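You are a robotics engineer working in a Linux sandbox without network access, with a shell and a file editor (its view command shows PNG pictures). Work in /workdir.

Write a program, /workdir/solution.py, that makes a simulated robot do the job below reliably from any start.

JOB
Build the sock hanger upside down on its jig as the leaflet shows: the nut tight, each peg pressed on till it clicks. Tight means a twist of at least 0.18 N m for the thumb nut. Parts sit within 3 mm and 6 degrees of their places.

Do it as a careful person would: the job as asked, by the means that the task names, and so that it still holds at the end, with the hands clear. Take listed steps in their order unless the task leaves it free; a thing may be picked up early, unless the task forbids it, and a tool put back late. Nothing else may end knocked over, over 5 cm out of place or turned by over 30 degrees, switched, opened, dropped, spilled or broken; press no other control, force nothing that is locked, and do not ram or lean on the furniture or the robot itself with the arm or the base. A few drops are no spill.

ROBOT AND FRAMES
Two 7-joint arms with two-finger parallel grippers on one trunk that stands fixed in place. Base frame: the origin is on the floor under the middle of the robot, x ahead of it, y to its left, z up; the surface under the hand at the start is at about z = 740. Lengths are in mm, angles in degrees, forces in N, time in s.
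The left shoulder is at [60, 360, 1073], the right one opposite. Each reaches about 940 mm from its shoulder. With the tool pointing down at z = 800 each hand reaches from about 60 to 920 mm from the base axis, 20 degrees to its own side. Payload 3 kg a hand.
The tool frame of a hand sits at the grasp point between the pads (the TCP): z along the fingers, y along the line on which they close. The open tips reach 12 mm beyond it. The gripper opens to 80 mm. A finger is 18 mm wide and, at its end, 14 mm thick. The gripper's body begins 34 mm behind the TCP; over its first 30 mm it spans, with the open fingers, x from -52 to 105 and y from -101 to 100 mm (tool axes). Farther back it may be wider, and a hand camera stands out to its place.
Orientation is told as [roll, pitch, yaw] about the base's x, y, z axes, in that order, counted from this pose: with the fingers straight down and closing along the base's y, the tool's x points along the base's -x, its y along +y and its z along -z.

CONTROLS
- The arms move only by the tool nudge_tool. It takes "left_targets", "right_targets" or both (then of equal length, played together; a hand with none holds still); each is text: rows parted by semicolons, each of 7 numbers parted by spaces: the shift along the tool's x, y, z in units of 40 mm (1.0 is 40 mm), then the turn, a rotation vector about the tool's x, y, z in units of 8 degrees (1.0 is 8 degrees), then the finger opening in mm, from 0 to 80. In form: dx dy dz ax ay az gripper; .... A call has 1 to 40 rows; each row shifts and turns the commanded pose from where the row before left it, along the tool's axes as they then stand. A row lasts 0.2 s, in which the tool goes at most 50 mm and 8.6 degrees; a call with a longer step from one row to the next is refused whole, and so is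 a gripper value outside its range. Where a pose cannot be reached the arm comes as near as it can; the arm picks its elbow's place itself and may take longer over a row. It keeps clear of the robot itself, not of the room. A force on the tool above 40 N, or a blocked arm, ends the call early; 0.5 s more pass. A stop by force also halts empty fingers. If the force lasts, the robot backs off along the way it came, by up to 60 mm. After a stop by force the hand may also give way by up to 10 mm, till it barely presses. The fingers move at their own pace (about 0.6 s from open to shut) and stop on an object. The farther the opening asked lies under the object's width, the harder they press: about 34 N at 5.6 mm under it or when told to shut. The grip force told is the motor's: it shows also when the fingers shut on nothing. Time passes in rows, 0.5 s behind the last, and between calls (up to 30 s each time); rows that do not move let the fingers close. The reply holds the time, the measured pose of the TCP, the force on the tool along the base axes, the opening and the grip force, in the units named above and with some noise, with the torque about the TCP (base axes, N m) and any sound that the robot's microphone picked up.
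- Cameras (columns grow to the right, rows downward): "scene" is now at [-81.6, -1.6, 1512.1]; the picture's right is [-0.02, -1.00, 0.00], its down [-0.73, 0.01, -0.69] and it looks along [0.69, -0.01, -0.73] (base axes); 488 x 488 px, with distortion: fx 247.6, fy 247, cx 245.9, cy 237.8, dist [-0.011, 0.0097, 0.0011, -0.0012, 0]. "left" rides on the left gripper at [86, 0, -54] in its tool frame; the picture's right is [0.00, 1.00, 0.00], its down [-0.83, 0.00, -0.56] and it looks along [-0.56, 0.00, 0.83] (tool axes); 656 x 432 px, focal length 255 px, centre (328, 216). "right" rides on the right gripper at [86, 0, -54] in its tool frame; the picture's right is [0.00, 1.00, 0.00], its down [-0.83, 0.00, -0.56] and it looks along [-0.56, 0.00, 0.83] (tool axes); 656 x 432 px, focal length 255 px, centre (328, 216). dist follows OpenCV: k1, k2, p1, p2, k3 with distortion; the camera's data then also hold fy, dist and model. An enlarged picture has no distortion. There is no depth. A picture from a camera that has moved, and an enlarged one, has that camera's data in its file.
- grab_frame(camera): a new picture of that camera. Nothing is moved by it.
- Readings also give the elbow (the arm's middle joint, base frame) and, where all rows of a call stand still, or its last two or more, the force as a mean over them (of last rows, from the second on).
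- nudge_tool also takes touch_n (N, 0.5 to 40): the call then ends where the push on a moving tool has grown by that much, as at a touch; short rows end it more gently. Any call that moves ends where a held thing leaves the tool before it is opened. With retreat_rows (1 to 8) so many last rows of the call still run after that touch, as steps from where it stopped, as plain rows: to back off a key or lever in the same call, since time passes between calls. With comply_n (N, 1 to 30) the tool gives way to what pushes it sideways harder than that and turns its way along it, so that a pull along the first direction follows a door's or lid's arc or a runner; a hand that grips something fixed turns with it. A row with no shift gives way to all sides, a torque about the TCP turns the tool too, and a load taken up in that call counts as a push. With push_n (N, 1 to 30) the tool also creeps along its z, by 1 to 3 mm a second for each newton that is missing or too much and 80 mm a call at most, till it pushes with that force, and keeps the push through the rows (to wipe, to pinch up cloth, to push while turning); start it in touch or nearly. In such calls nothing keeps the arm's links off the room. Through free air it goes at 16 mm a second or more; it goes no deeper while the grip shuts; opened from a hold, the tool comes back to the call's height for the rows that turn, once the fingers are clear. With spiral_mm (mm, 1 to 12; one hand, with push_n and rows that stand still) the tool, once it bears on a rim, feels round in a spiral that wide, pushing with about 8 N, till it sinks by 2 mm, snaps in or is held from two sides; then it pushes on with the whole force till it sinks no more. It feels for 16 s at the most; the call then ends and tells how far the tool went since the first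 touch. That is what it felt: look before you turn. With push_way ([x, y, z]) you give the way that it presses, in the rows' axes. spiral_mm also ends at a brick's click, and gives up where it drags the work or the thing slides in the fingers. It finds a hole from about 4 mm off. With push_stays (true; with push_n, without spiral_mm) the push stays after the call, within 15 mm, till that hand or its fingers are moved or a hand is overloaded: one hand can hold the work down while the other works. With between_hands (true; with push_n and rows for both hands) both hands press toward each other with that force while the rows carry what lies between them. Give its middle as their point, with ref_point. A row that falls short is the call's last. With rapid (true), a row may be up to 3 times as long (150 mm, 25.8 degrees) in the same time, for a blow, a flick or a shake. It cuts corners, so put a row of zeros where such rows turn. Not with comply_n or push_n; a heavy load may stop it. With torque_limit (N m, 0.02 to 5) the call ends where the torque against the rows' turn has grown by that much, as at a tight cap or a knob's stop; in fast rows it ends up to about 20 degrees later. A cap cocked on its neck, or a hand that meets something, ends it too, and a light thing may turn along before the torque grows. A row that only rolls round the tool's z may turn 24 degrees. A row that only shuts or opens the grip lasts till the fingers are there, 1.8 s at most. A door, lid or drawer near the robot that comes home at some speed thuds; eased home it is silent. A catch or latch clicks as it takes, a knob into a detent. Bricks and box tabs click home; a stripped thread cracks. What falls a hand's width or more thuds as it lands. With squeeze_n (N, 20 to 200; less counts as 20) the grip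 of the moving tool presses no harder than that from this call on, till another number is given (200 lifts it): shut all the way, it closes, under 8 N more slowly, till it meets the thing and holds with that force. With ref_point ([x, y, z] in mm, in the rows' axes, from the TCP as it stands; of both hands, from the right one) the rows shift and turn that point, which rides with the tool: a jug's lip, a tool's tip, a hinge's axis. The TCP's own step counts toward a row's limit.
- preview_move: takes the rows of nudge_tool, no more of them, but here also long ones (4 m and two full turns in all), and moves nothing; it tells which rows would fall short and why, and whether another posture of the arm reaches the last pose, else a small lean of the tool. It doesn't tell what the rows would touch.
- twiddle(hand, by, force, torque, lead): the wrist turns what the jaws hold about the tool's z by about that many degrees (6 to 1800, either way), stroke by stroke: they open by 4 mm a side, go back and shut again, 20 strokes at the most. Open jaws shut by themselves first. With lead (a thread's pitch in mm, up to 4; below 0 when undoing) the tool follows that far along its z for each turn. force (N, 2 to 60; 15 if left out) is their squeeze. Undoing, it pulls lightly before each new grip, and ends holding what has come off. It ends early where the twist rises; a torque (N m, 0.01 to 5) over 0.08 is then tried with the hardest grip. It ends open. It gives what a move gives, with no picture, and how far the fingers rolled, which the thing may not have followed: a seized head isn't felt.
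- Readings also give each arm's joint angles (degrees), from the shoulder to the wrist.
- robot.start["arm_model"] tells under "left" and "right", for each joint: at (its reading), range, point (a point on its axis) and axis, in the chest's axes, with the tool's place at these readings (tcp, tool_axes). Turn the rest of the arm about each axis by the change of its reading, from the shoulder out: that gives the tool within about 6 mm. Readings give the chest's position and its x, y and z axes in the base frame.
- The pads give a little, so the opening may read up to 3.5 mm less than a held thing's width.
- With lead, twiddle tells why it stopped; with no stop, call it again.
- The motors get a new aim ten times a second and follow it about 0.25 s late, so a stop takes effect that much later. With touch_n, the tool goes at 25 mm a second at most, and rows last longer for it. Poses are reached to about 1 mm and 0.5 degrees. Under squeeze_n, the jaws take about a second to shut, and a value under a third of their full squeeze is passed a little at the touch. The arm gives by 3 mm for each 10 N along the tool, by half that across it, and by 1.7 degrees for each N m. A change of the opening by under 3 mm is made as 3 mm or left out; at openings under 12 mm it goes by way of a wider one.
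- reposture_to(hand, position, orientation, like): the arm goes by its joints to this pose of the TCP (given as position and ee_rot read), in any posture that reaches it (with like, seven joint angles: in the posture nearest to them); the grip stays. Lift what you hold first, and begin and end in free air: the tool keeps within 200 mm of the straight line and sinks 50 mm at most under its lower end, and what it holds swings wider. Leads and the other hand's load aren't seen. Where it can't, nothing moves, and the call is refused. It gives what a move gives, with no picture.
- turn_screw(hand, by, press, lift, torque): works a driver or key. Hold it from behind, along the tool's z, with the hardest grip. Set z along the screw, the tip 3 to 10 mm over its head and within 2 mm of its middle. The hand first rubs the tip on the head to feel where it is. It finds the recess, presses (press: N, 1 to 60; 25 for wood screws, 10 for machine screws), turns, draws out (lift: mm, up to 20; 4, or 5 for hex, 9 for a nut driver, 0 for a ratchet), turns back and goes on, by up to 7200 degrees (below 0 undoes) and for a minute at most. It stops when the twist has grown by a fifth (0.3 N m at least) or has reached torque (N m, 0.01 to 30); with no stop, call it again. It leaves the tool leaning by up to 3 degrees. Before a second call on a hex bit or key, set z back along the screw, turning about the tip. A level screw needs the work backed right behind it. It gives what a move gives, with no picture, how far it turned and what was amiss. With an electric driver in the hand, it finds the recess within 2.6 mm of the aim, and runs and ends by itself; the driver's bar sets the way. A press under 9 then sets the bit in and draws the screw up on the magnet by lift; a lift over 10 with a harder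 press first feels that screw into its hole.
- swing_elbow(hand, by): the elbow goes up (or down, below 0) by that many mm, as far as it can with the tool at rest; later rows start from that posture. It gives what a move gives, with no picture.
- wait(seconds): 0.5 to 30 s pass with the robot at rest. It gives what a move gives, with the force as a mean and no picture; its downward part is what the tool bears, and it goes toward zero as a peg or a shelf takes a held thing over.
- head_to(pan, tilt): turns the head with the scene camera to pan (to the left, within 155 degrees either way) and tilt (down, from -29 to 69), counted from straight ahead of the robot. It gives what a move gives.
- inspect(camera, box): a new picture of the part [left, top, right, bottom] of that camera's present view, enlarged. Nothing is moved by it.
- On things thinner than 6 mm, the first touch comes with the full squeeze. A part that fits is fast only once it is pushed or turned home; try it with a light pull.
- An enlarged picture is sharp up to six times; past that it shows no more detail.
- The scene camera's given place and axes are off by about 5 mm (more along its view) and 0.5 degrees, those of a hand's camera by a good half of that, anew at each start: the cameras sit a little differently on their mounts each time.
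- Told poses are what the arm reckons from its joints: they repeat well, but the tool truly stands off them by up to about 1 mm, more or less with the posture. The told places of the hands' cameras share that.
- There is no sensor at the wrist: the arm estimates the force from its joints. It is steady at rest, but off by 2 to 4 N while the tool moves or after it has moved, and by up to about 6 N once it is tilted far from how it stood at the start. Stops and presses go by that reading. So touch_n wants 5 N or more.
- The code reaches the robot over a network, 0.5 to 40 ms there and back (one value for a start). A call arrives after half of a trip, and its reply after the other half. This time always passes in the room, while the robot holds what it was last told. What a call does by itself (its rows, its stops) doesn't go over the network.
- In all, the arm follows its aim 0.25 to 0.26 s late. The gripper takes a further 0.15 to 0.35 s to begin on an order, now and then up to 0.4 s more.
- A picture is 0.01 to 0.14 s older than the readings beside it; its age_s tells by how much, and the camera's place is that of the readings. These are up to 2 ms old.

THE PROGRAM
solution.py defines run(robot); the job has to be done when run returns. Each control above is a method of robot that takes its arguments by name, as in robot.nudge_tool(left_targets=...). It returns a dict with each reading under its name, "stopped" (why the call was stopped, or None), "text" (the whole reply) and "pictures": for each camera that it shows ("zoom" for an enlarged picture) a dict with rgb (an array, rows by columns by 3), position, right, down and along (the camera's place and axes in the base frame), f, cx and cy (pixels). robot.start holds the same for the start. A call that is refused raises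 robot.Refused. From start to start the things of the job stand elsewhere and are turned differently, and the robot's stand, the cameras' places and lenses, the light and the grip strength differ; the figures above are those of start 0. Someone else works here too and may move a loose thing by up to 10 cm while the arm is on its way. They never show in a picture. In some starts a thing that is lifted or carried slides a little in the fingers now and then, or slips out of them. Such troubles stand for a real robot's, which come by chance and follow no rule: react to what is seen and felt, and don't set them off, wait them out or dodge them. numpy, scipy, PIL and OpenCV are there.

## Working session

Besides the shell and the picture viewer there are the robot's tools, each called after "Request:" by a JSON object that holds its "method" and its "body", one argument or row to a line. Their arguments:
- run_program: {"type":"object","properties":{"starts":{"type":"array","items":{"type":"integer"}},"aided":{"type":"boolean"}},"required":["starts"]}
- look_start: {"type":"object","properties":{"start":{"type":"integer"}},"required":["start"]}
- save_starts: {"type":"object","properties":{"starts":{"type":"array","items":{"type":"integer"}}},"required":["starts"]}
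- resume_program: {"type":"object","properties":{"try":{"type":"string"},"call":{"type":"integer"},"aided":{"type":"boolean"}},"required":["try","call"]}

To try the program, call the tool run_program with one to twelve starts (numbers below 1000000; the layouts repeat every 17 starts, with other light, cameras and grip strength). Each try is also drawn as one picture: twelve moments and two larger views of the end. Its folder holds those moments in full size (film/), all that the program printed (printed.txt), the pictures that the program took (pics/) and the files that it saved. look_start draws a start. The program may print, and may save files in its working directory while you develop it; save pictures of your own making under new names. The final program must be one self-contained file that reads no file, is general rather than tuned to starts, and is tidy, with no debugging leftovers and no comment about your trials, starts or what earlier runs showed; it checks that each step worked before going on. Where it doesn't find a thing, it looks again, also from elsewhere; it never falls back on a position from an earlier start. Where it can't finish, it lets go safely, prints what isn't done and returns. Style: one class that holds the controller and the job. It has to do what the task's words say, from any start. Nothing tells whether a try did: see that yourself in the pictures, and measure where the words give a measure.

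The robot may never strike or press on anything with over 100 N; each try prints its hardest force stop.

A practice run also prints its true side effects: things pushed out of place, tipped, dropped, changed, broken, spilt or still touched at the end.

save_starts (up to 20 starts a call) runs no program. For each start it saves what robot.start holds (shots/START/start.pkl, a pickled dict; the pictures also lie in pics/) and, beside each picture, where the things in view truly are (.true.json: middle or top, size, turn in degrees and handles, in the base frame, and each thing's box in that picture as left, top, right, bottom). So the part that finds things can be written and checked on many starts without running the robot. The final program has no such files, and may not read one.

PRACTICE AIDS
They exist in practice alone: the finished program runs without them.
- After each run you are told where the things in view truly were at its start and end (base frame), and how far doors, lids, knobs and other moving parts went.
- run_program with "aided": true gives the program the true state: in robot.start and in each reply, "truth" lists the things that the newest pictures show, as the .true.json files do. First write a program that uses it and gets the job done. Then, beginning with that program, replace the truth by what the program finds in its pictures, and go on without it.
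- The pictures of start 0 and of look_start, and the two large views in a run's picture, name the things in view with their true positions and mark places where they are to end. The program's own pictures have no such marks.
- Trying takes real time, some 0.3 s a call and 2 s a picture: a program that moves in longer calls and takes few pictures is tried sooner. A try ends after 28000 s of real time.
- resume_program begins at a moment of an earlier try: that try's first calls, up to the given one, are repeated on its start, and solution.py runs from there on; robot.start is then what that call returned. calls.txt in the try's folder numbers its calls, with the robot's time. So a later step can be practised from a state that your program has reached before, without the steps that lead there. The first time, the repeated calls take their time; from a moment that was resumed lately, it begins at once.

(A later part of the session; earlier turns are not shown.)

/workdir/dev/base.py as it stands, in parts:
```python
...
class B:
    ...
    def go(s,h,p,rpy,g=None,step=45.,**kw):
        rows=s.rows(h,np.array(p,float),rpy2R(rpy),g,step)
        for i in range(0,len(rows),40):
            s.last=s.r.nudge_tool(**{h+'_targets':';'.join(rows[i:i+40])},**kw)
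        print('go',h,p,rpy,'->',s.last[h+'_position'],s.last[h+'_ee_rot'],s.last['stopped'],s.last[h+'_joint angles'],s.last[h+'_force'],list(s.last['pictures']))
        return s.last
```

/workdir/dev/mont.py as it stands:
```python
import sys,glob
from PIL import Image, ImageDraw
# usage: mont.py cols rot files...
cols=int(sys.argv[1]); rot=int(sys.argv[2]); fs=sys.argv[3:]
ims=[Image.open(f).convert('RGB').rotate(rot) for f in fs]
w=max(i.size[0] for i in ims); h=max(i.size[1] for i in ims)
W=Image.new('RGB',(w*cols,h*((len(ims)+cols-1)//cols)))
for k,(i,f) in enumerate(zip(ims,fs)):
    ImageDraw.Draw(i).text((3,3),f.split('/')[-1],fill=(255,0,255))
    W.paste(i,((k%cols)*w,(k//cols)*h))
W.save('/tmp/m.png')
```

View /tmp/m.png

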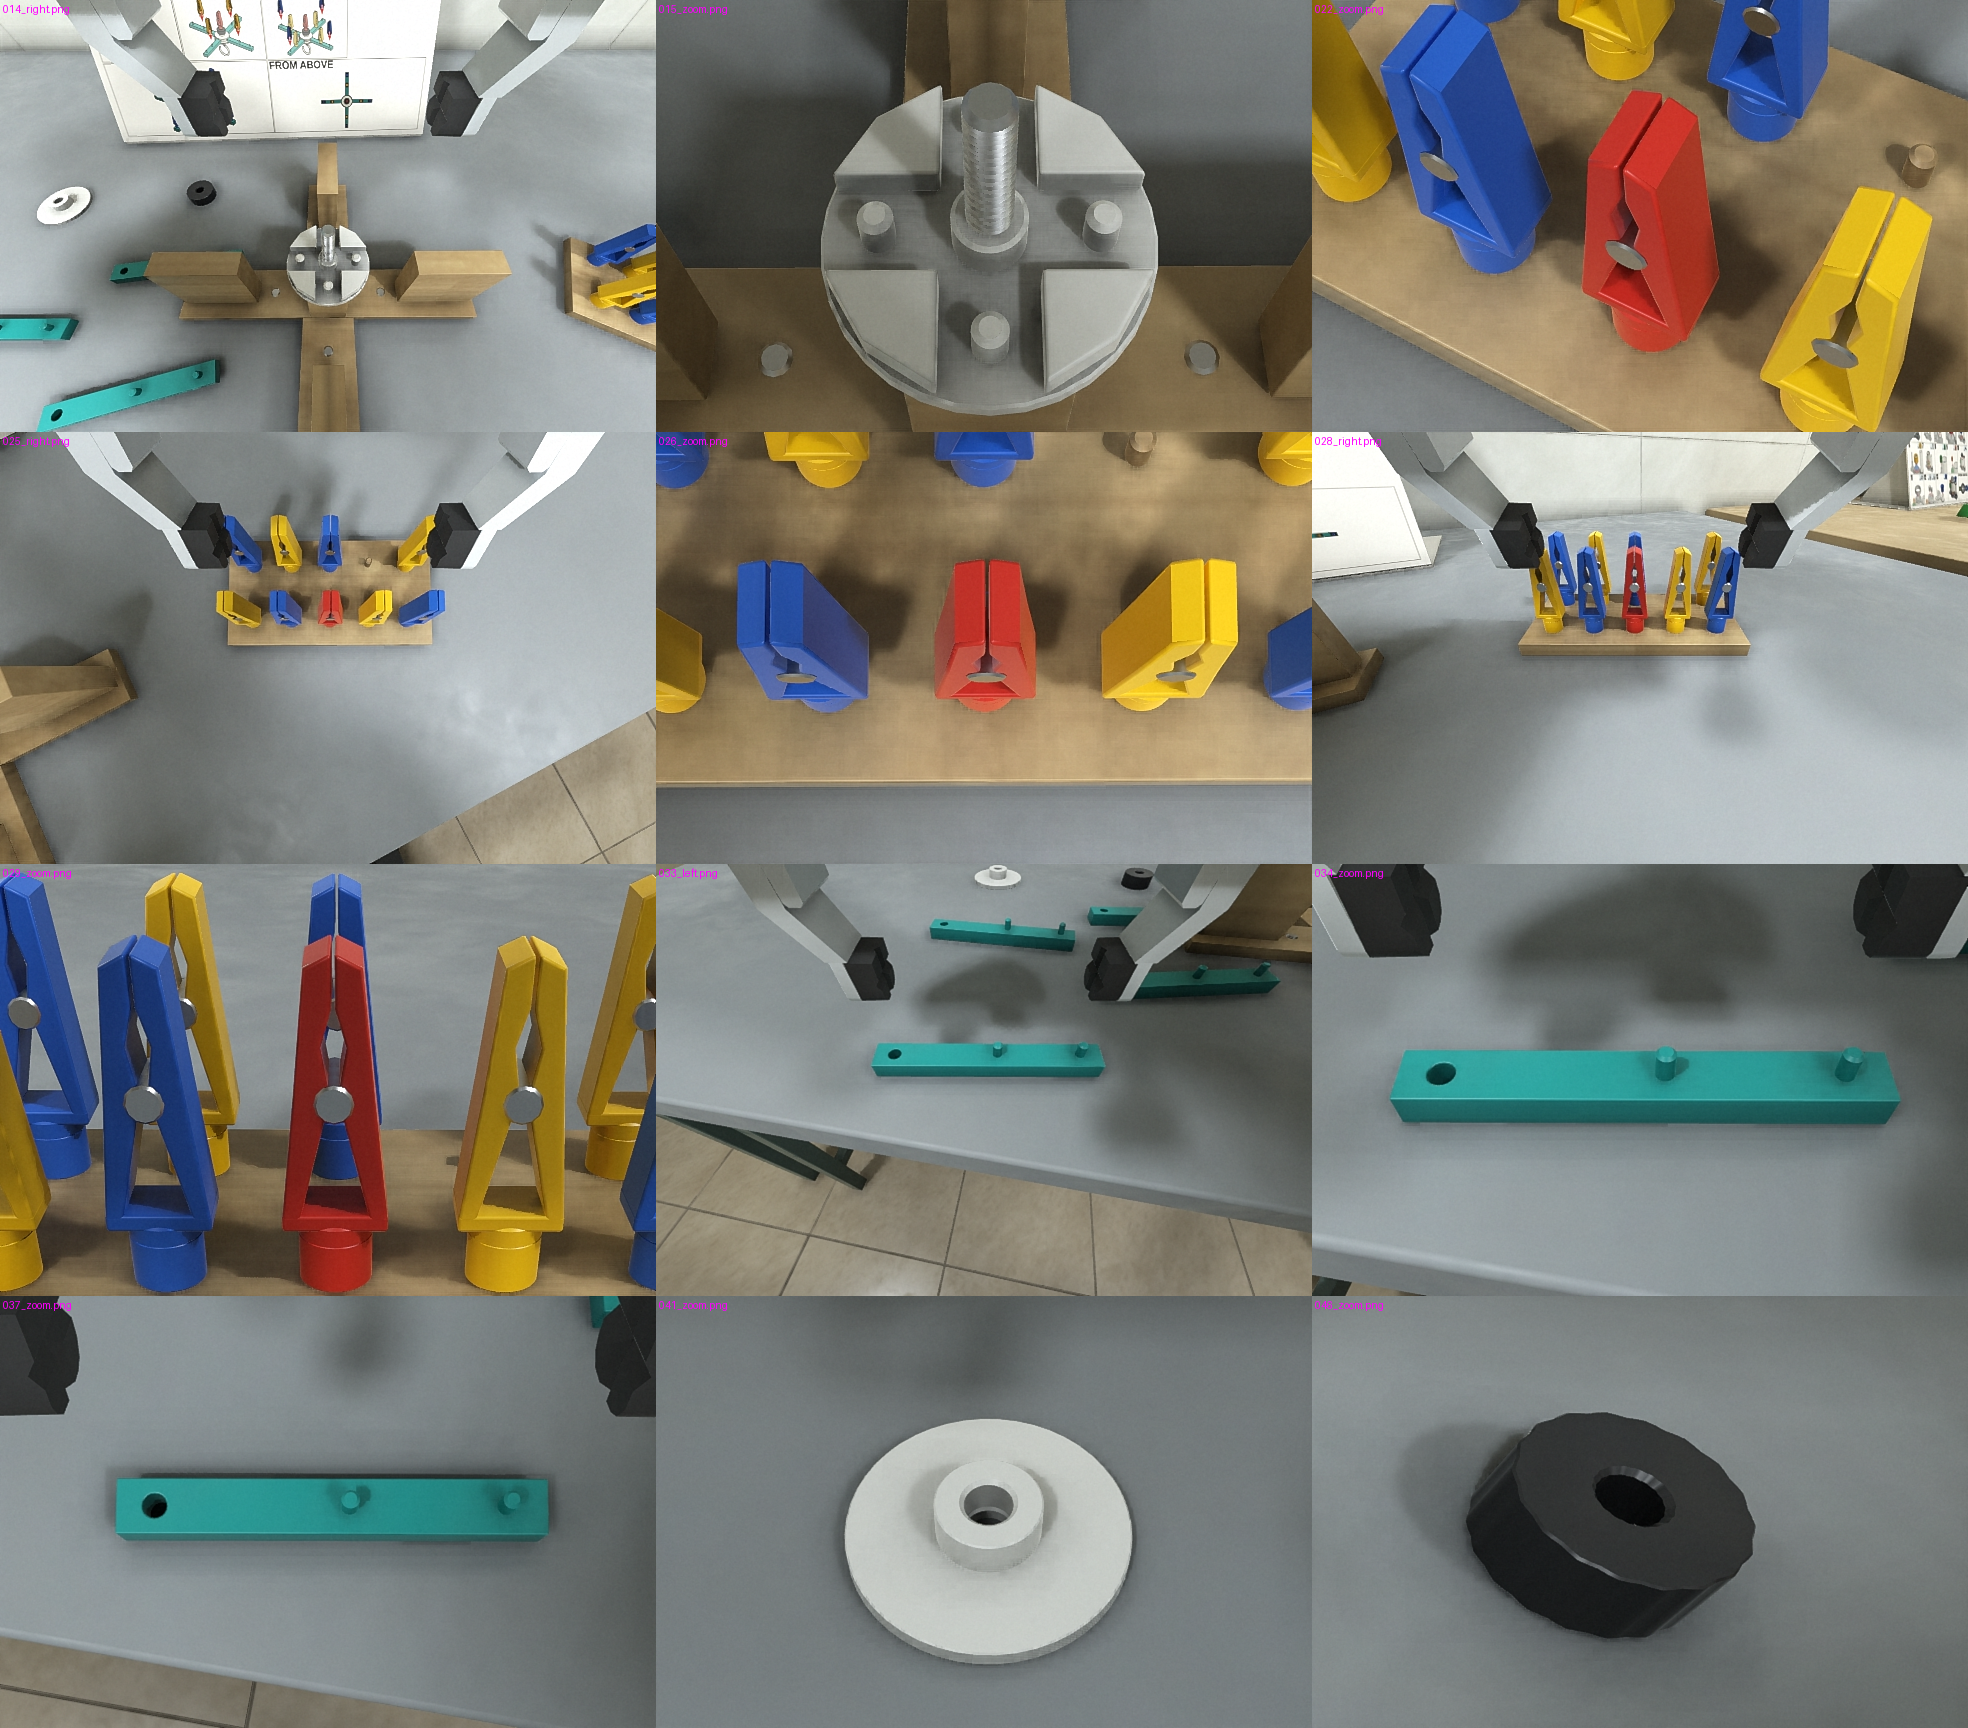

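```bash
cd /workdir; head -c 2500 runs/003_start0/printed.txt; cat > dev/kin.py <<'E'
import numpy as np, pickle
from scipy.spatial.transform import Rotation as Rot
from scipy.optimize import least_squares
d=pickle.load(open('/workdir/shots/0/start.pkl','rb'))
AM=d['arm_model']; CH=np.array([0,0,1073.])
R0=np.diag([-1.,1.,-1.])
def rpy2R(rpy): return Rot.from_euler('xyz',rpy,degrees=True).as_matrix()@R0
def fk(h,q):
    m=AM[h]; R=np.eye(3); t=np.zeros(3)
    for a,p,q0,qi in zip(m['axis'],m['point'],m['at'],q):
        a=np.array(a);a/=np.linalg.norm(a);p=np.array(p)
        Ri=Rot.from_rotvec(a*(qi-q0),degrees=True).as_matrix()
        t=t+R@(p-Ri@p); R=R@Ri
    return R@np.array(m['tcp'])+t+CH, R@np.array(m['tool_axes']).T
def margin(h,p,R):
    """spare stretch (mm) of shoulder-wrist for a TCP pose"""
    S=np.array([60,360 if h=='left' else -360,1073.])
    w=np.array(p)-R[:,2]*207-S
    ax=w@R[:,2]; rad=np.linalg.norm(w-ax*R[:,2])
    return 719.4-np.hypot(ax,rad-88)
if __name__=='__main__':
    print(fk('right',[18.2, 69.2, 21.9, 30.8, -20.5, 82.0, 29.5]))
    print(margin('right',[788.8, -20.9, 929.2],rpy2R([0,0,0])), margin('left',[853.7, 282.9, 850.1],rpy2R([-0.2, 2.8, 0.9])))
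    for h in ['left','right']:
      for name,p,axis in [('hub',[775,-20,845],'y'),('arm+x',[844,-20,826],'y'),('arm+x in',[825,-20,826],'y'),('arm-y',[775,-89,826],'x'),('arm-y in',[775,-70,826],'x'),('arm+y',[775,49,826],'x'),('peg+x in',[848,-20,880],'y'),('peg+x out',[896,-20,880],'y'),('peg+y in',[775,53,880],'x'),('peg+y out',[775,101,880],'x'),('red',[775,-20,900],'y'),('red',[775,-20,900],'x')]:
        s=1 if h=='right' else -1
        print(h,name,axis,[int(margin(h,p,rpy2R([0,-t,0] if axis=='y' else [s*t,0,0]))) for t in range(0,65,5)])
    for p in [[912,129,746],[938,282,746],[880,280,746],[830,133,746]]:
        az=np.degrees(np.arctan2(p[1]-360,p[0]-60))
        print(p,[int(margin('left',p,rpy2R([0,-t,az]))) for t in range(0,65,5)])
E
python3 dev/kin.py
```

```text
go left [550, 300, 1070] [0, 0, 0] -> [550.0, 300.5, 1070.1] [-0.2, 0.1, 0.0] None [11.6, -9.0, -4.6, 129.0, -0.6, 60.0, 7.4] [0.8, -1.0, 2.5] []
go right [750, -20, 1000] [0, -55, 0] -> [750.4, -20.7, 1000.2] [0.2, -54.9, -0.2] None [30.8, 31.2, -6.8, 96.1, -85.0, 18.1, 102.8] [0.8, -1.7, 5.4] []
go right [790, -20, 930] [0, 0, 0] -> [788.8, -20.9, 929.2] [0.0, 0.0, -0.2] None [18.2, 69.2, 21.9, 30.8, -20.5, 82.0, 29.5] [-0.4, -1.6, 0.5] []
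4.08 times; it has an f, cx and cy of its own
go right [775, -20, 930] [0, 30, 0] -> [789.0, -21.3, 929.7] [-0.1, -0.1, -0.3] None [18.2, 69.2, 21.8, 30.7, -20.6, 82.0, 29.6] [0.9, -1.6, 1.2] []
4.08 times; it has an f, cx and cy of its own
go right [760, -320, 930] [0, 0, 0] -> [761.0, -319.1, 929.5] [0.1, -0.2, 0.5] None [-15.8, 37.7, 23.8, 88.5, -17.0, 57.2, 12.3] [0.3, 1.8, 1.8] []
go right [760, -320, 860] [0, 0, 0] -> [760.3, -320.6, 861.0] [-0.1, 0.1, -0.2] None [-15.5, 43.7, 22.9, 89.3, -20.3, 51.2, 14.8] [-0.4, -0.8, 2.3] []
4.10 times; it has an f, cx and cy of its own
go right [750, -320, 860] [0, 30, -27] -> [749.5, -320.3, 858.6] [0.0, 30.0, -27.2] None [-11.3, 63.2, 21.2, 51.6, -4.3, 93.6, 31.0] [0.9, -1.7, 1.9] []
4.08 times; it has an f, cx and cy of its own
go right [680, -290, 830] [0, -20, -27] -> [680.2, -290.1, 830.5] [-0.2, -20.0, -27.0] None [6.2, 30.2, -1.1, 119.6, -38.0, 16.5, 67.7] [0.5, -0.8, 3.1] []
4.10 times; it has an f, cx and cy of its own
go right [550, -300, 1070] [0, 0, 0] -> [549.3, -301.3, 1070.5] [0.2, -0.5, 0.1] None [-10.9, -9.9, 17.1, 129.6, 3.5, 59.4, 4.1] [-0.8, -0.6, 0.4] []
go left [607, 252, 800] [0, 0, 10] -> [607.9, 252.0, 800.0] [0.0, -0.1, 10.0] None [13.5, 28.3, -2.1, 124.7, 2.1, 26.9, 19.7] [0.7, -0.6, 2.8] []
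2.18 times; it has an f, cx and cy of its own
go left [607, 252, 850] [0, 30, 10] -> [606.9, 251.4, 850.7] [0.2, 30.0, 10.0] None [6.9, 34.8, 1.6, 100.1, 8.3, 74.1, 14.1] [0.6, -2.3, -0.6] []
2.73 times; it has an f, cx and cy of its own
go left [881, 286, 850] [0, 0, 0] -> [853.7, 282.9, 850.1] [-0.2, 2.8, 0.9] None [5.4, 76.5, 0.2, 26.4, 0.3, 79.8, 6.3] [1.1, -1.8, 1.1] []
go left [881, 286, 790] [0, 0, 0] -> [854.1, 283.9, 845.9] [-0.2, 2.6, 0.9] None [5.3, 76.7, 0.1, 26.6, 0.3, 79.2, 6.2] [0.5, -2.3, 1.4] []
4.10 times; it has an f, cx and cy of its own
go left [881, 286, 900] [0, 0, 0] -> [855.0, 283.5, 850.1] [-0.2, 2.4, 0.9] None [5.3, 76.4, 0.2, 26.7, 0.3, 79.3, 6.2] [1.8, -1.3, 0.0] []
go left [895, 129, 900] [0, 0, 0] -> [854.4, 278.6, 852.0] [-0.2, 2(array([788.4907348 , -20.37829901, 929.65128033]), array([[-9.99993337e-01,  3.58291229e-03, -9.42759420e-04],
       [ 3.58118750e-03,  9.99992068e-01,  1.84601180e-03],
       [ 9.49306068e-04,  1.84274325e-03, -9.99997877e-01]]))
0.7882176280353406 -0.2055120690320109
left hub y [-2, 12, 27, 40, 52, 63, 73, 81, 88, 93, 97, 99, 101]
left arm+x y [-64, -49, -34, -21, -9, 1, 11, 19, 25, 30, 34, 36, 37]
left arm+x in y [-47, -32, -17, -4, 7, 18, 27, 35, 42, 47, 50, 52, 54]
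left arm-y x [-37, -28, -20, -12, -5, 0, 6, 10, 14, 17, 19, 21, 21]
left arm-y in x [-28, -19, -11, -3, 3, 9, 14, 18, 22, 25, 27, 28, 29]
left arm+y x [26, 33, 39, 44, 49, 53, 57, 60, 62, 63, 64, 64, 63]
left peg+x in y [-67, -51, -36, -21, -8, 3, 13, 22, 30, 36, 41, 44, 46]
left peg+x out y [-111, -94, -79, -64, -51, -39, -28, -19, -11, -5, 0, 2, 4]
left peg+y in x [29, 36, 42, 48, 53, 58, 62, 66, 68, 71, 72, 73, 73]
left peg+y out x [46, 52, 58, 63, 67, 71, 74, 77, 79, 80, 81, 81, 81]
left red y [-3, 12, 28, 42, 55, 67, 78, 87, 95, 101, 106, 110, 112]
left red x [-3, 5, 13, 20, 27, 33, 39, 44, 48, 51, 54, 56, 57]
right hub y [15, 31, 45, 59, 72, 83, 92, 101, 107, 112, 116, 118, 119]
right arm+x y [-48, -32, -17, -3, 8, 19, 29, 37, 43, 48, 51, 53, 54]
right arm+x in y [-30, -15, 0, 13, 25, 36, 46, 53, 60, 65, 68, 70, 71]
right arm-y x [41, 47, 52, 57, 61, 65, 68, 70, 71, 72, 72, 71, 70]
right arm-y in x [34, 40, 46, 51, 56, 60, 63, 65, 67, 68, 68, 68, 67]
right arm+y x [-17, -8, -1, 6, 12, 18, 23, 27, 30, 33, 35, 36, 36]
right peg+x in y [-50, -34, -19, -4, 8, 21, 31, 40, 48, 54, 58, 61, 63]
right peg+x out y [-95, -78, -63, -48, -34, -22, -11, -2, 5, 11, 15, 18, 20]
right peg+y in x [-18, -9, -1, 6, 13, 20, 25, 30, 35, 38, 41, 43, 44]
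right peg+y out x [-43, -33, -24, -16, -8, -1, 5, 10, 15, 19, 22, 24, 26]
right red y [14, 31, 46, 61, 74, 87, 98, 107, 115, 121, 126, 129, 131]
right red x [14, 22, 29, 36, 42, 48, 53, 57, 61, 63, 66, 67, 68]
[912, 129, 746] [-84, -68, -53, -39, -27, -17, -9, -3, 0, 2, 2, 0, -5]
[938, 282, 746] [-83, -66, -51, -38, -26, -16, -8, -1, 2, 4, 3, 1, -3]
[880, 280, 746] [-26, -10, 4, 17, 29, 39, 47, 53, 56, 57, 56, 53, 48]
[830, 133, 746] [-5, 10, 25, 38, 50, 59, 67, 73, 76, 77, 76, 72, 66]
```

```bash
cd /workdir; cat >> dev/base.py <<'E'
def proj(pic,P):
    d=np.array(P,float)-pic['position']
    z=d@pic['along']
    return pic['cx']+pic['f']*(d@pic['right'])/z, pic['cy']+pic['f']*(d@pic['down'])/z
def zoom(robot,pic,cam,P,w):
    u,v=proj(pic,P)
    h=w*432/656
    try:
        r=robot.inspect(camera=cam,box=[int(max(0,u-w/2)),int(max(0,v-h/2)),int(min(656,u+w/2)),int(min(432,v+h/2))])
    except Exception as e: print(e)
E
cat dev/base.py > solution.py; cat >> solution.py <<'E'
def run(robot):
    b=B(robot)
    # side view of the right hand
    b.go('right',[560,-150,950],[0,0,0],g=20)
    b.go('left',[560,250,1040],[0,-55.9,-90])
    pic=robot.grab_frame(camera='left')['pictures']['left']
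    print(pic['position'],pic['along'])
    zoom(robot,pic,'left',[530,-150,1010],220)
    b.go('right',[560,-150,950],[0,0,90],g=20)
    pic=robot.grab_frame(camera='left')['pictures']['left']
    zoom(robot,pic,'left',[560,-150,1010],220)
    b.go('right',[560,-150,950],[0,0,-90],g=20)
    pic=robot.grab_frame(camera='left')['pictures']['left']
    zoom(robot,pic,'left',[560,-150,1010],220)
    zoom(robot,pic,'left',[560,-150,965],110)
    # test command persistence
    for i in range(4):
        r=robot.nudge_tool(right_targets='0 0 0 0 0 0 20'); print(r['right_position'],r['right_ee_rot'])
    for i in range(8):
        r=robot.nudge_tool(right_targets='0.0125 0 0 0 0 0 20'); print(r['right_position'],r['right_ee_rot'],r['right_force'])
    print(r['text'])
    r=robot.preview_move(right_targets='0 0 -20 0 0 0 20'); print(r)
    b.last=robot.wait(seconds=0.5)
    b.go('left',[560,350,1070],[0,0,0],g=0)
    robot.grab_frame(camera='left')
    robot.inspect(camera='left',box=[260,280,400,372])
    b.go('right',[600,-20,950],[0,0,0],g=80)
    b.go('right',[700,-20,900],[0,-45,0],g=80)
    pic=robot.grab_frame(camera='right')['pictures']['right']
    zoom(robot,pic,'right',[775,-20,810],200)
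    b.go('right',[700,-100,950],[0,0,0],g=80)
    b.go('right',[775,-150,950],[0,-20,90],g=80)
    pic=robot.grab_frame(camera='right')['pictures']['right']
    zoom(robot,pic,'right',[775,-20,810],140)
    b.go('right',[750,-20,930],[0,0,90],g=80)
    pic=robot.grab_frame(camera='right')['pictures']['right']
    zoom(robot,pic,'right',[775,-20,830],160)
    b.go('right',[750,-20,930],[0,0,170],g=80)
    b.go('right',[790,-20,950],[0,20,180],g=80)
    pic=robot.grab_frame(camera='right')['pictures']['right']
    zoom(robot,pic,'right',[775,-20,830],160)
    
E
```

```text
(no output)
```

Request:
{"method": "run_program", "body": {
  "starts": [0]
}}

```text
start 0: the program ran to its end; ended at 37 s after 43 calls; force stops 0; side effects: none; picture: runs/004_start0/film.png
truly, at the start (base frame, mm): hanger arm middle [607.0, 252.0, 749.0], turned -80.0 degrees; hanger arm middle [699.0, 127.0, 749.0], turned -76.0 degrees; hanger arm middle [746.0, 263.0, 749.0], turned -90.0 degrees; hanger arm middle [803.0, 126.0, 749.0], turned -82.0 degrees; clamp disc middle [881.0, 286.0, 746.0], turned -101.0 degrees; yellow hanger peg middle [765.0, -262.0, 779.0], turned -117.0 degrees; blue hanger peg middle [777.0, -335.0, 779.0], turned -117.0 degrees; yellow hanger peg middle [724.0, -342.0, 779.0], turned -117.0 degrees; blue hanger peg middle [805.0, -282.0, 779.0], turned -117.0 degrees; yellow hanger peg middle [750.0, -389.0, 779.0], turned -117.0 degrees; blue hanger peg middle [752.0, -288.0, 779.0], turned -117.0 degrees; yellow hanger peg middle [791.0, -308.0, 779.0], turned -117.0 degrees; blue hanger peg middle [711.0, -369.0, 779.0], turned -117.0 degrees; thumb nut middle [895.0, 129.0, 746.0], turned -77.0 degrees; red hanger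 peg middle [738.0, -315.0, 779.0], turned -117.0 degrees; hanger hub middle [775.0, -20.0, 806.0], turned -90.0 degrees
truly, at the end (base frame, mm): hanger arm middle [607.0, 252.0, 749.0], turned -80.0 degrees; hanger arm middle [699.0, 127.0, 749.0], turned -76.0 degrees; hanger arm middle [746.0, 263.0, 749.0], turned -90.0 degrees; hanger arm middle [803.0, 126.0, 749.0], turned -82.0 degrees; clamp disc middle [881.0, 286.0, 746.0], turned -101.0 degrees; yellow hanger peg middle [765.0, -262.0, 779.0], turned -117.0 degrees; blue hanger peg middle [777.0, -335.0, 779.0], turned -117.0 degrees; yellow hanger peg middle [724.0, -342.0, 779.0], turned -117.0 degrees; blue hanger peg middle [805.0, -282.0, 779.0], turned -117.0 degrees; yellow hanger peg middle [750.0, -389.0, 779.0], turned -117.0 degrees; blue hanger peg middle [752.0, -288.0, 779.0], turned -117.0 degrees; yellow hanger peg middle [791.0, -308.0, 779.0], turned -117.0 degrees; blue hanger peg middle [711.0, -369.0, 779.0], turned -117.0 degrees; thumb nut middle [895.0, 129.0, 746.0], turned -77.0 degrees; red hanger peg middle [738.0, -315.0, 779.0], turned -117.0 degrees; hanger hub middle [775.0, -20.0, 806.0], turned -90.0 degrees
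.7, 949.4] [0.1, -0.2, -90.1] [0.1, -1.2, 1.1]
[560.6, -145.6, 949.4] [0.1, -0.2, -90.1] [1.3, -1.5, -0.2]
t: 23.6
left_position: [560.0, 250.3, 1039.9]
left_ee_rot: [0.3, -55.8, -90.0]
left_force: [-1.9, -0.6, 3.7]
left_wrist_torque: [0.2, -0.31, 0.04]
left_grip_width: 80.0
left_grip_force: 0.1
left_joint angles: [23.6, 0.6, -27.9, 130.2, 61.0, 71.3, -127.3]
left_elbow: [144.9, 365.1, 1388.0]
right_position: [560.6, -145.6, 949.4]
right_ee_rot: [0.1, -0.2, -90.1]
right_force: [1.3, -1.5, -0.2]
right_wrist_torque: [0.0, 0.18, -0.02]
right_grip_width: 19.8
right_grip_force: 0.1
right_joint angles: [-53.4, 52.8, 85.9, 122.3, -59.0, 68.4, -208.4]
right_elbow: [277.8, -516.1, 1259.1]
right joints allow a turn about the tool's z of: [360.0, 0.0]
chest position: [-0.2, 0.1, 1073.0]
chest axes: [[1.0, 0.0, 0.0], [0.0, 1.0, 0.0], [0.0, 0.0, 1.0]]
head pan, tilt: [-1.1, 46.7]
{'stopped': None, 'text': 'right hand would fall short: row 1 (row 1: joint 7 at its end (1 is at the shoulder); short by 400.0 mm and 0.0 degrees; no clear posture reaches the last pose from here)', 'right hand would fall short': 'row 1 (row 1: joint 7 at its end (1 is at the shoulder); short by 400.0 mm and 0.0 degrees; no clear posture reaches the last pose from here)', 'pictures': {}}
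go left [560, 350, 1070] [0, 0, 0] -> [560.1, 350.5, 1070.1] [0.0, 0.1, 0.0] None [8.8, -8.0, -7.5, 127.8, -1.2, 60.1, 1.9] [0.5, -4.7, 2.2] []
go right [600, -20, 950] [0, 0, 0] -> [564.4, -133.8, 949.8] [0.1, 0.0, -81.1] None [-49.2, 87.8, 99.5, 118.7, -83.6, 97.2, -208.8] [0.3, 0.0, 2.6] []
go right [700, -20, 900] [0, -45, 0] -> [565.3, -131.7, 949.2] [0.5, -0.5, -80.6] None [-46.4, 98.8, 104.7, 118.5, -91.7, 107.2, -208.8] [1.5, -0.9, 0.2] []
go right [700, -100, 950] [0, 0, 0] -> [564.4, -131.2, 949.4] [0.5, -0.6, -80.6] None [-46.4, 98.7, 104.6, 118.6, -91.6, 107.2, -208.6] [1.8, 1.0, 1.5] []
go right [775, -150, 950] [0, -20, 90] -> [564.5, -131.3, 949.4] [0.5, -0.6, -80.6] None [-46.4, 98.7, 104.6, 118.6, -91.6, 107.2, -208.6] [1.8, 0.9, 1.5] []
go right [750, -20, 930] [0, 0, 90] -> [564.0, -129.9, 949.6] [0.5, -0.6, -80.6] None [-46.2, 98.6, 104.6, 118.6, -91.5, 107.2, -208.5] [1.0, 0.4, 1.7] []
go right [750, -20, 930] [0, 0, 170] -> [748.5, -19.1, 929.9] [0.1, 0.1, 170.2] None [-8.8, 81.6, 86.6, 58.8, -81.2, 91.6, -120.3] [-0.8, -0.9, -0.1] []
go right [790, -20, 950] [0, 20, 180] -> [790.6, -19.2, 950.3] [0.1, 20.0, -179.8] None [-14.0, 79.8, 84.4, 68.7, -94.9, 77.1, -124.0] [-0.9, 0.4, 1.8] []
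```

Request:
{"method": "save_starts", "body": {
  "starts": [17,34,1000,54321]
}}

```text
shots/17: start.pkl, pics/000_scene.true.json, pics/000_right.true.json, pics/000_left.true.json
shots/34: start.pkl, pics/000_scene.true.json, pics/000_right.true.json, pics/000_left.true.json
shots/1000: start.pkl, pics/000_scene.true.json, pics/000_right.true.json, pics/000_left.true.json
shots/54321: start.pkl, pics/000_scene.true.json, pics/000_right.true.json, pics/000_left.true.json
```

```bash
cd /workdir; head -18 runs/004_start0/printed.txt; for s in 17 34 1000 54321; do cat shots/$s/pics/*.true.json | grep -o '"name": "\(hanger hub\|thumb nut\|clamp disc\)", "centre": [^]]*]' | sort -u | tr '\n' ' '; python3 -c "
import pickle;d=pickle.load(open('shots/$s/start.pkl','rb'));print(d['left_position'],d['right_position'])"; done;  python3 dev/mont.py 3 180 $(ls runs/004_start0/pics/*.png | tail -n +4 | head -9)
```

```text
go right [560, -150, 950] [0, 0, 0] -> [560.3, -149.9, 949.0] [0.0, 0.0, -0.1] None [11.4, 8.6, 11.6, 127.4, -2.5, 44.3, 24.7] [-0.5, -1.1, 2.7] []
go left [560, 250, 1040] [0, -55.9, -90] -> [560.1, 250.6, 1040.3] [0.3, -55.8, -90.1] None [23.6, 0.6, -27.9, 130.2, 60.9, 71.3, -127.3] [0.9, -3.2, 3.7] []
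[560.  345.1 998.1] [ 0.0016 -1.      0.0012]
go right [560, -150, 950] [0, 0, 90] -> [559.9, -149.8, 949.4] [0.2, 0.0, 90.2] None [4.7, 8.8, 18.3, 127.2, -3.9, 44.6, -64.7] [1.2, 0.3, 1.4] []
go right [560, -150, 950] [0, 0, -90] -> [559.5, -148.8, 949.3] [0.1, -0.2, -90.1] None [-54.0, 52.8, 86.2, 122.8, -59.1, 68.3, -208.5] [1.3, -0.7, 0.8] []
[560.6, -149.7, 949.4] [0.1, -0.2, -90.1]
[560.6, -149.6, 949.4] [0.1, -0.2, -90.1]
[560.6, -149.6, 949.4] [0.1, -0.2, -90.1]
[560.6, -149.6, 949.4] [0.1, -0.2, -90.1]
[560.6, -149.6, 949.4] [0.1, -0.2, -90.1] [0.2, -1.2, 1.2]
[560.5, -148.6, 949.3] [0.1, -0.2, -90.1] [0.5, -2.4, 2.1]
[560.6, -148.7, 949.3] [0.1, -0.2, -90.1] [0.5, -2.3, 2.2]
[560.6, -147.6, 949.4] [0.1, -0.2, -90.1] [0.8, -1.1, 1.5]
[560.6, -147.7, 949.4] [0.1, -0.2, -90.1] [0.9, -1.0, 1.6]
[560.5, -146.7, 949.4] [0.1, -0.2, -90.1] [0.1, -1.3, 1.0]
[560.6, -146.7, 949.4] [0.1, -0.2, -90.1] [0.1, -1.2, 1.1]
[560.6, -145.6, 949.4] [0.1, -0.2, -90.1] [1.3, -1.5, -0.2]
t: 23.6
"name": "clamp disc", "centre": [881.0, 286.0, 746.0] "name": "thumb nut", "centre": [895.0, 129.0, 746.0] [517.1, 175.7, 1129.6] [559.9, -379.5, 1042.6]
"name": "clamp disc", "centre": [881.0, 286.0, 746.0] "name": "hanger hub", "centre": [775.0, -20.0, 806.0] "name": "thumb nut", "centre": [895.0, 130.0, 746.0] [569.4, 92.4, 1132.4] [466.9, -248.8, 1098.7]
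"name": "clamp disc", "centre": [877.0, 279.0, 746.0] "name": "thumb nut", "centre": [901.0, 176.0, 746.0] [555.0, 166.8, 1146.1] [593.5, -338.4, 1079.9]
"name": "clamp disc", "centre": [845.0, 331.0, 746.0] "name": "thumb nut", "centre": [879.0, 121.0, 746.0] [613.2, 124.2, 1127.8] [622.8, -290.5, 1079.5]
```

View /tmp/m.png

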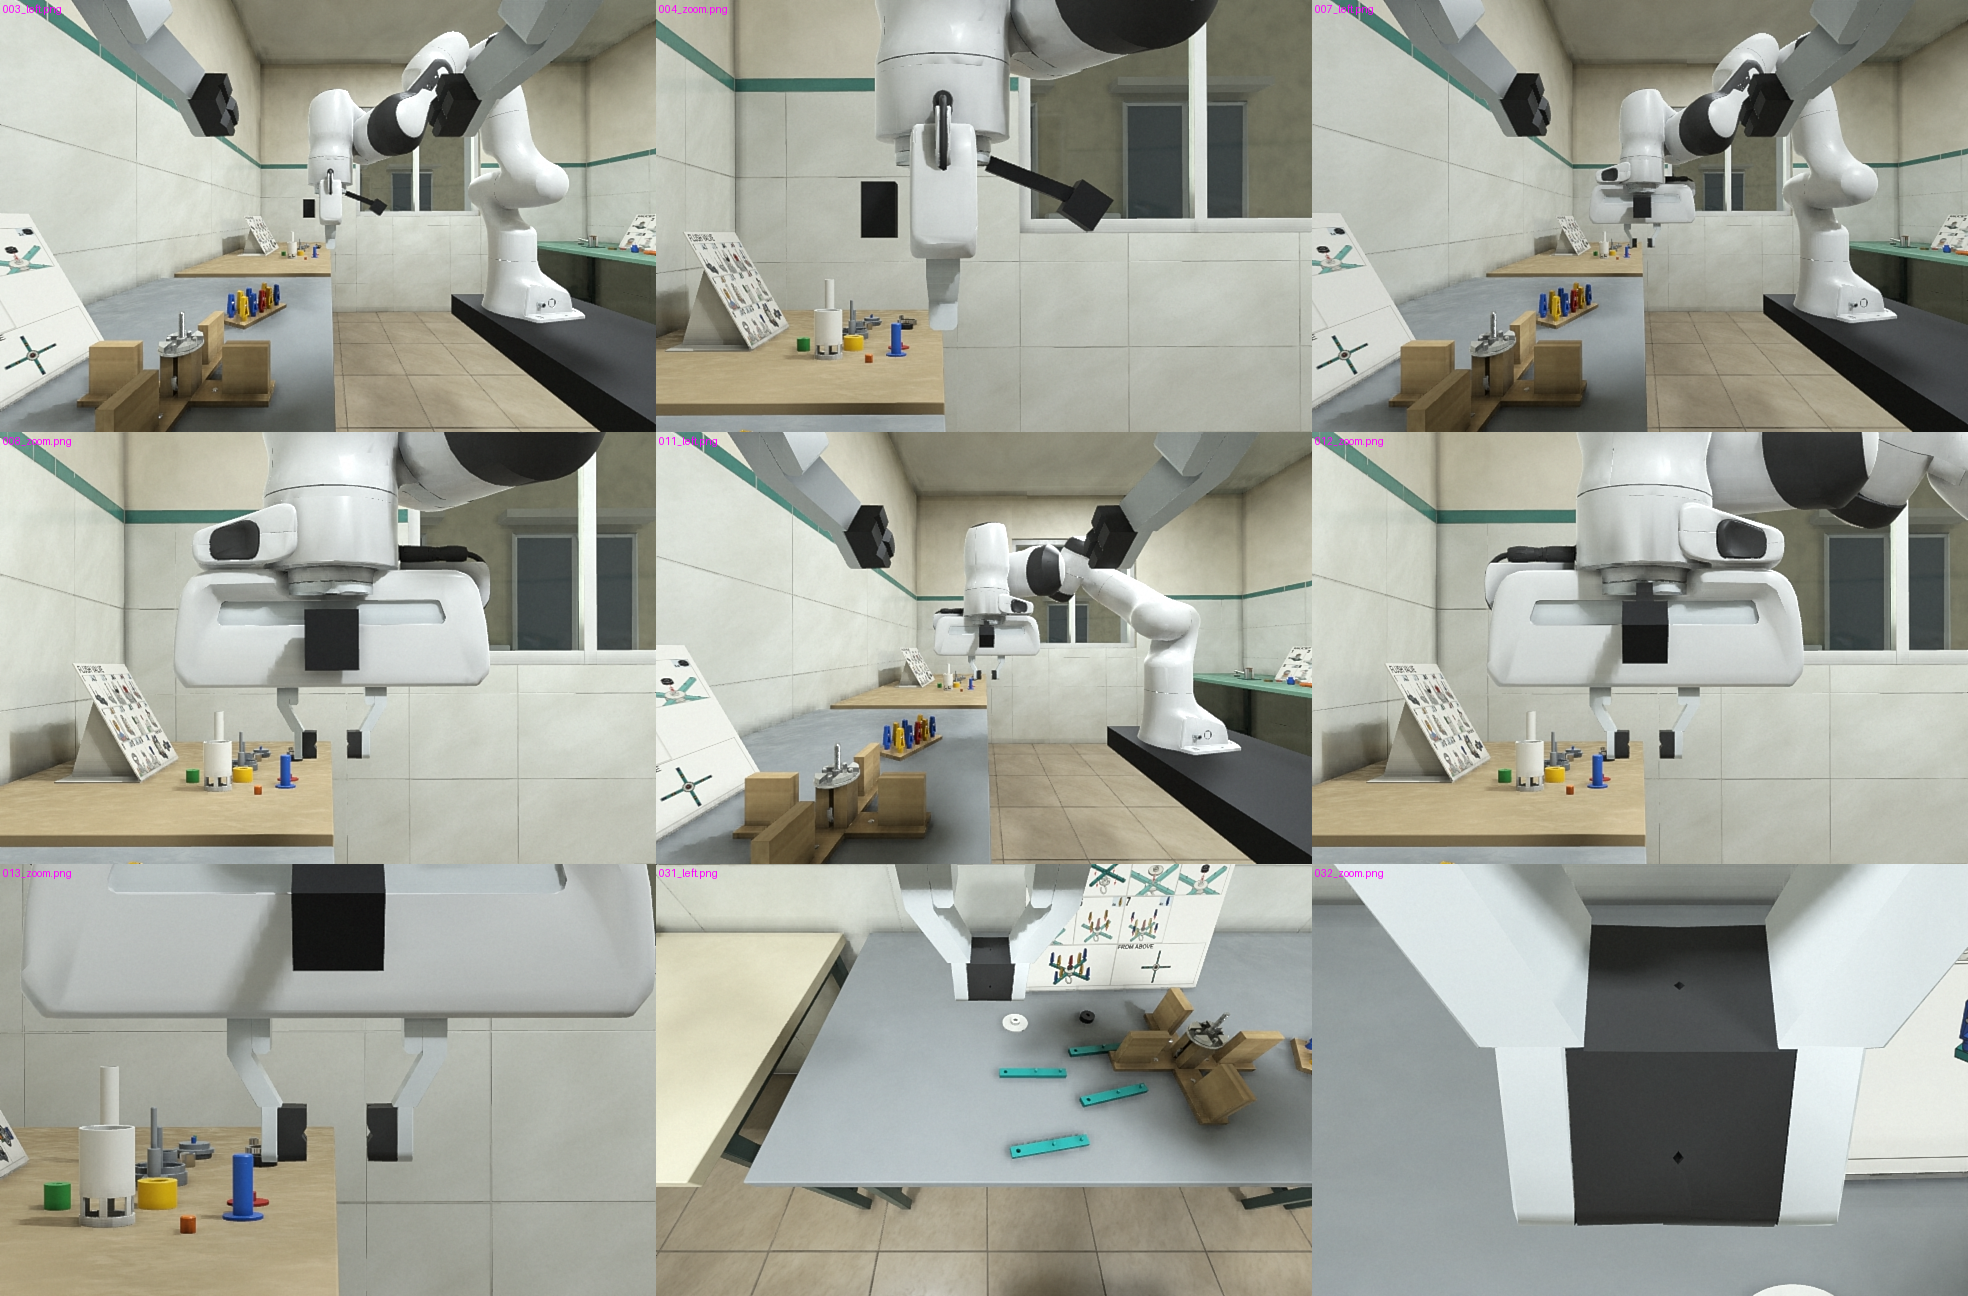

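```bash
cd /workdir; cat > dev/base2.py <<'E'
import numpy as np, cv2, pickle
from scipy.spatial.transform import Rotation as Rot
from scipy.optimize import least_squares
R0=np.diag([-1.,1.,-1.])
def T(p=(0,0,0),R=None):
    M=np.eye(4); M[:3,3]=p
    if R is not None: M[:3,:3]=R
    return M
def rot(axis,deg): return Rot.from_euler(axis,deg,degrees=True).as_matrix()
def tool(p,cam,tilt=0):
    """camera side toward azimuth cam, fingers leaning toward the camera side by tilt"""
    return T(p,rot('z',cam+180)@R0@rot('y',tilt))
class B:
    def __init__(s,robot):
        s.r=robot; s.last=robot.start; s.grip={'left':80.,'right':80.}
        s.am=robot.start['arm_model']; s.ch=np.array(robot.start['chest position']); s.log=[]
    def pose(s,h):
        return T(s.last[h+'_position'],Rot.from_euler('xyz',s.last[h+'_ee_rot'],degrees=True).as_matrix()@R0)
    def fk(s,h,q):
        m=s.am[h]; R=np.eye(3); t=s.ch.copy(); A=[];P=[]
        for a,p,q0,qi in zip(m['axis'],m['point'],m['at'],q):
            a=np.array(a)/np.linalg.norm(a);p=np.array(p)
            A.append(R@a);P.append(R@p+t)
            Ri=cv2.Rodrigues(a*np.radians(qi-q0))[0]
            t=t+R@(p-Ri@p); R=R@Ri
        return T(R@np.array(m['tcp'])+t,R@np.array(m['tool_axes']).T),np.array(A),np.array(P)
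    def ik(s,h,G):
        rg=np.array(s.am[h]['range'])+[5,-5]; rg[3,0]=31
        sg=1 if h=='right' else -1
        d=G[:3,3]-s.ch-np.array(s.am[h]['point'][0]); az=np.degrees(np.arctan2(d[1],d[0]))
        w=d-207*G[:3,2]; a=np.degrees(np.arctan2(w@G[:3,1],-w@G[:3,0]))*sg
        q7=(a+225)%360-225
        q0=np.clip([az*sg,45,0,80,0,55,q7],rg[:,0]+1,rg[:,1]-1)
        def f(q):
            F=s.fk(h,q)[0]
            return np.r_[F[:3,3]-G[:3,3],300*cv2.Rodrigues(F[:3,:3]@G[:3,:3].T)[0].ravel(),0.003*q[2]]
        r=least_squares(f,q0,bounds=rg.T,max_nfev=60)
        return r.x,np.linalg.norm(r.fun[:6])
    def rows(s,h,G,g=None,step=45.,rstep=8.):
        A=s.pose(h)
        if g is not None: s.grip[h]=g
        rv=Rot.from_matrix(A[:3,:3].T@G[:3,:3]).as_rotvec(degrees=True); dp=G[:3,3]-A[:3,3]
        n=max(1,int(np.ceil(max(np.linalg.norm(dp)/step,np.linalg.norm(rv)/rstep))))
        out=[];Rc=A[:3,:3]
        for i in range(n):
            out.append(' '.join('%.5f'%v for v in [*(Rc.T@dp/n/40),*(rv/n/8),s.grip[h]]))
            Rc=Rc@Rot.from_rotvec(rv/n,degrees=True).as_matrix()
        return out
    def say(s,what,h,G=None):
        L=s.last
        e='' if G is None else np.round(s.pose(h)[:3,3]-G[:3,3],1)
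        print(what,h[0],'t',L['t'],L[h+'_position'],e,L['stopped'],'q',np.round(L[h+'_joint angles']).astype(int).tolist(),'F',L[h+'_force'],'w',L[h+'_grip_width'],L[h+'_grip_force'],{k:v for k,v in L.items() if not k.startswith(('left_','right_','chest','head')) and 'joints allow' not in k and k not in('t','text','pictures','stopped','truth')})
    def go(s,h,G,g=None,step=45.,hold=0,**kw):
        rows=s.rows(h,G,g,step); rows+=['0 0 0 0 0 0 %.1f'%s.grip[h]]*hold
        for i in range(0,len(rows),40):
            s.last=s.r.nudge_tool(**{h+'_targets':';'.join(rows[i:i+40])},**kw)
        s.say('go',h,G); return s.last
    def still(s,h,g=None,n=1,**kw):
        if g is not None: s.grip[h]=g
        s.last=s.r.nudge_tool(**{h+'_targets':';'.join(['0 0 0 0 0 0 %.1f'%s.grip[h]]*n)},**kw)
        s.say('still',h); return s.last
    def jump(s,h,G):
        q,e=s.ik(h,G)
        try:
            s.last=s.r.reposture_to(hand=h,position=G[:3,3].tolist(),orientation=Rot.from_matrix(G[:3,:3]@R0).as_euler('xyz',degrees=True).tolist(),like=q.tolist())
        except s.r.Refused as x: print('refused',x)
        s.say('jump %s %.1f'%(np.round(q).astype(int).tolist(),e),h,G)
    def shot(s,h,name,P=None,w=None):
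        r=s.r.grab_frame(camera=h); s.last=r; pic=r['pictures'][h]
        out=dict(name=name,hand=h,tool=s.pose(h),width=r[h+'_grip_width'],pic=pic,truth=r.get('truth'),zoom=[])
        for Pi in ([] if P is None else np.atleast_2d(P)):
            d=np.array(Pi,float)-pic['position']; z=d@pic['along']
            u,v=pic['cx']+pic['f']*(d@pic['right'])/z, pic['cy']+pic['f']*(d@pic['down'])/z
            hh=w*432/656; u=np.clip(u,w/2,656-w/2); v=np.clip(v,hh/2,432-hh/2)
            out['zoom'].append(s.r.inspect(camera=h,box=[int(u-w/2),int(v-hh/2),int(u+w/2),int(v+hh/2)])['pictures']['zoom'])
        s.log.append(out); pickle.dump(s.log,open('log.pkl','wb'))
        return out
E
cat dev/base2.py > solution.py; cat >> solution.py <<'E'
def run(robot):
    b=B(robot)
    for h,y in (('left',250),('right',-280)):
        b.jump(h,tool([700,y,1020],180))
        G=b.pose(h)
        b.shot(h,'open',[(G@[0,44,3,1])[:3],(G@[0,-44,3,1])[:3]],130)
        b.still(h,0)
        b.shot(h,'shut',(G@[0,0,3,1])[:3],130)
        b.still(h,80)
    b.jump('left',tool([500,400,1050],180))
    hub=[775,-20,830]
    for p,c,t in [([765,-20,920],180,0),([775,-20,910],-90,0),([775,-20,910],0,0),([790,-20,910],0,30),([775,0,910],90,30),([740,-60,910],-135,10)]:
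        G=tool(p,c,t); H=G.copy(); H[2,3]=1000
        b.jump('right',H); b.go('right',G,hold=2)
        b.shot('right','hub',hub,180)
        b.go('right',H)
    for p,c,t in [([896,-20,1000],0,40),([775,101,1000],90,35)]:
        G=tool(p,c,t); b.jump('right',G); b.shot('right','far')
        G[2,3]=885; b.go('right',G); G[2,3]=1000; b.go('right',G)
    b.jump('right',tool([500,-400,1050],180))
E
```

```text
(no output)
```

Request:
{"method": "run_program", "body": {
  "starts": [0],
  "aided": true
}}

```text
start 0: the program crashed; ended at 2 s after 2 calls; force stops 0; side effects: none; picture: runs/006_start0/film.png
truly, at the start (base frame, mm): hanger arm middle [607.0, 252.0, 749.0], turned -80.0 degrees; hanger arm middle [699.0, 127.0, 749.0], turned -76.0 degrees; hanger arm middle [746.0, 263.0, 749.0], turned -90.0 degrees; hanger arm middle [803.0, 126.0, 749.0], turned -82.0 degrees; clamp disc middle [881.0, 286.0, 746.0], turned -101.0 degrees; yellow hanger peg middle [765.0, -262.0, 779.0], turned -117.0 degrees; blue hanger peg middle [777.0, -335.0, 779.0], turned -117.0 degrees; yellow hanger peg middle [724.0, -342.0, 779.0], turned -117.0 degrees; blue hanger peg middle [805.0, -282.0, 779.0], turned -117.0 degrees; yellow hanger peg middle [750.0, -389.0, 779.0], turned -117.0 degrees; blue hanger peg middle [752.0, -288.0, 779.0], turned -117.0 degrees; yellow hanger peg middle [791.0, -308.0, 779.0], turned -117.0 degrees; blue hanger peg middle [711.0, -369.0, 779.0], turned -117.0 degrees; thumb nut middle [895.0, 129.0, 746.0], turned -77.0 degrees; red hanger peg middle [738.0, -315.0, 779.0], turned -117.0 degrees; hanger hub middle [775.0, -20.0, 806.0], turned -90.0 degrees
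truly, at the end (base frame, mm): hanger arm middle [607.0, 252.0, 749.0], turned -80.0 degrees; hanger arm middle [699.0, 127.0, 749.0], turned -76.0 degrees; hanger arm middle [746.0, 263.0, 749.0], turned -90.0 degrees; hanger arm middle [803.0, 126.0, 749.0], turned -82.0 degrees; clamp disc middle [881.0, 286.0, 746.0], turned -101.0 degrees; yellow hanger peg middle [765.0, -262.0, 779.0], turned -117.0 degrees; blue hanger peg middle [777.0, -335.0, 779.0], turned -117.0 degrees; yellow hanger peg middle [724.0, -342.0, 779.0], turned -117.0 degrees; blue hanger peg middle [805.0, -282.0, 779.0], turned -117.0 degrees; yellow hanger peg middle [750.0, -389.0, 779.0], turned -117.0 degrees; blue hanger peg middle [752.0, -288.0, 779.0], turned -117.0 degrees; yellow hanger peg middle [791.0, -308.0, 779.0], turned -117.0 degrees; blue hanger peg middle [711.0, -369.0, 779.0], turned -117.0 degrees; thumb nut middle [895.0, 129.0, 746.0], turned -77.0 degrees; red hanger peg middle [738.0, -315.0, 779.0], turned -117.0 degrees; hanger hub middle [775.0, -20.0, 806.0], turned -90.0 degrees
jump [12, 20, -3, 99, 1, 61, 9] 0.0 l t 2.2 [699.7, 250.1, 1020.3] [-0.3  0.1  0.3] None q [11, 20, -1, 99, 1, 61, 9] F [0.4, -0.2, 2.5] w 80.0 0.1 {}
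Traceback (most recent call last):
  File "solution.py", line 83, in run
    b.shot(h,'open',[(G@[0,44,3,1])[:3],(G@[0,-44,3,1])[:3]],130)
    ~~~~~~^^^^^^^^^^^^^^^^^^^^^^^^^^^^^^^^^^^^^^^^^^^^^^^^^^^^^^^
  File "solution.py", line 70, in shot
    out=dict(name=name,hand=h,tool=s.pose(h),width=r[h+'_grip_width'],pic=pic,truth=r.get('truth'),zoom=[])
                                   ~~~~~~^^^
  File "solution.py", line 18, in pose
    return T(s.last[h+'_position'],Rot.from_euler('xyz',s.last[h+'_ee_rot'],degrees=True).as_matrix()@R0)
             ~~~~~~^^^^^^^^^^^^^^^
KeyError: 'left_position'
```

```bash
cd /workdir; for f in dev/base2.py solution.py; do sed -i "s/r=s.r.grab_frame(camera=h); s.last=r; pic/r=s.r.grab_frame(camera=h); pic/; s/width=r\[h+'_grip_width'\]/width=s.last[h+'_grip_width']/" $f; done; grep -n "grab_frame\|width=" solution.py
```

```text
69:        r=s.r.grab_frame(camera=h); pic=r['pictures'][h]
70:        out=dict(name=name,hand=h,tool=s.pose(h),width=s.last[h+'_grip_width'],pic=pic,truth=r.get('truth'),zoom=[])
```

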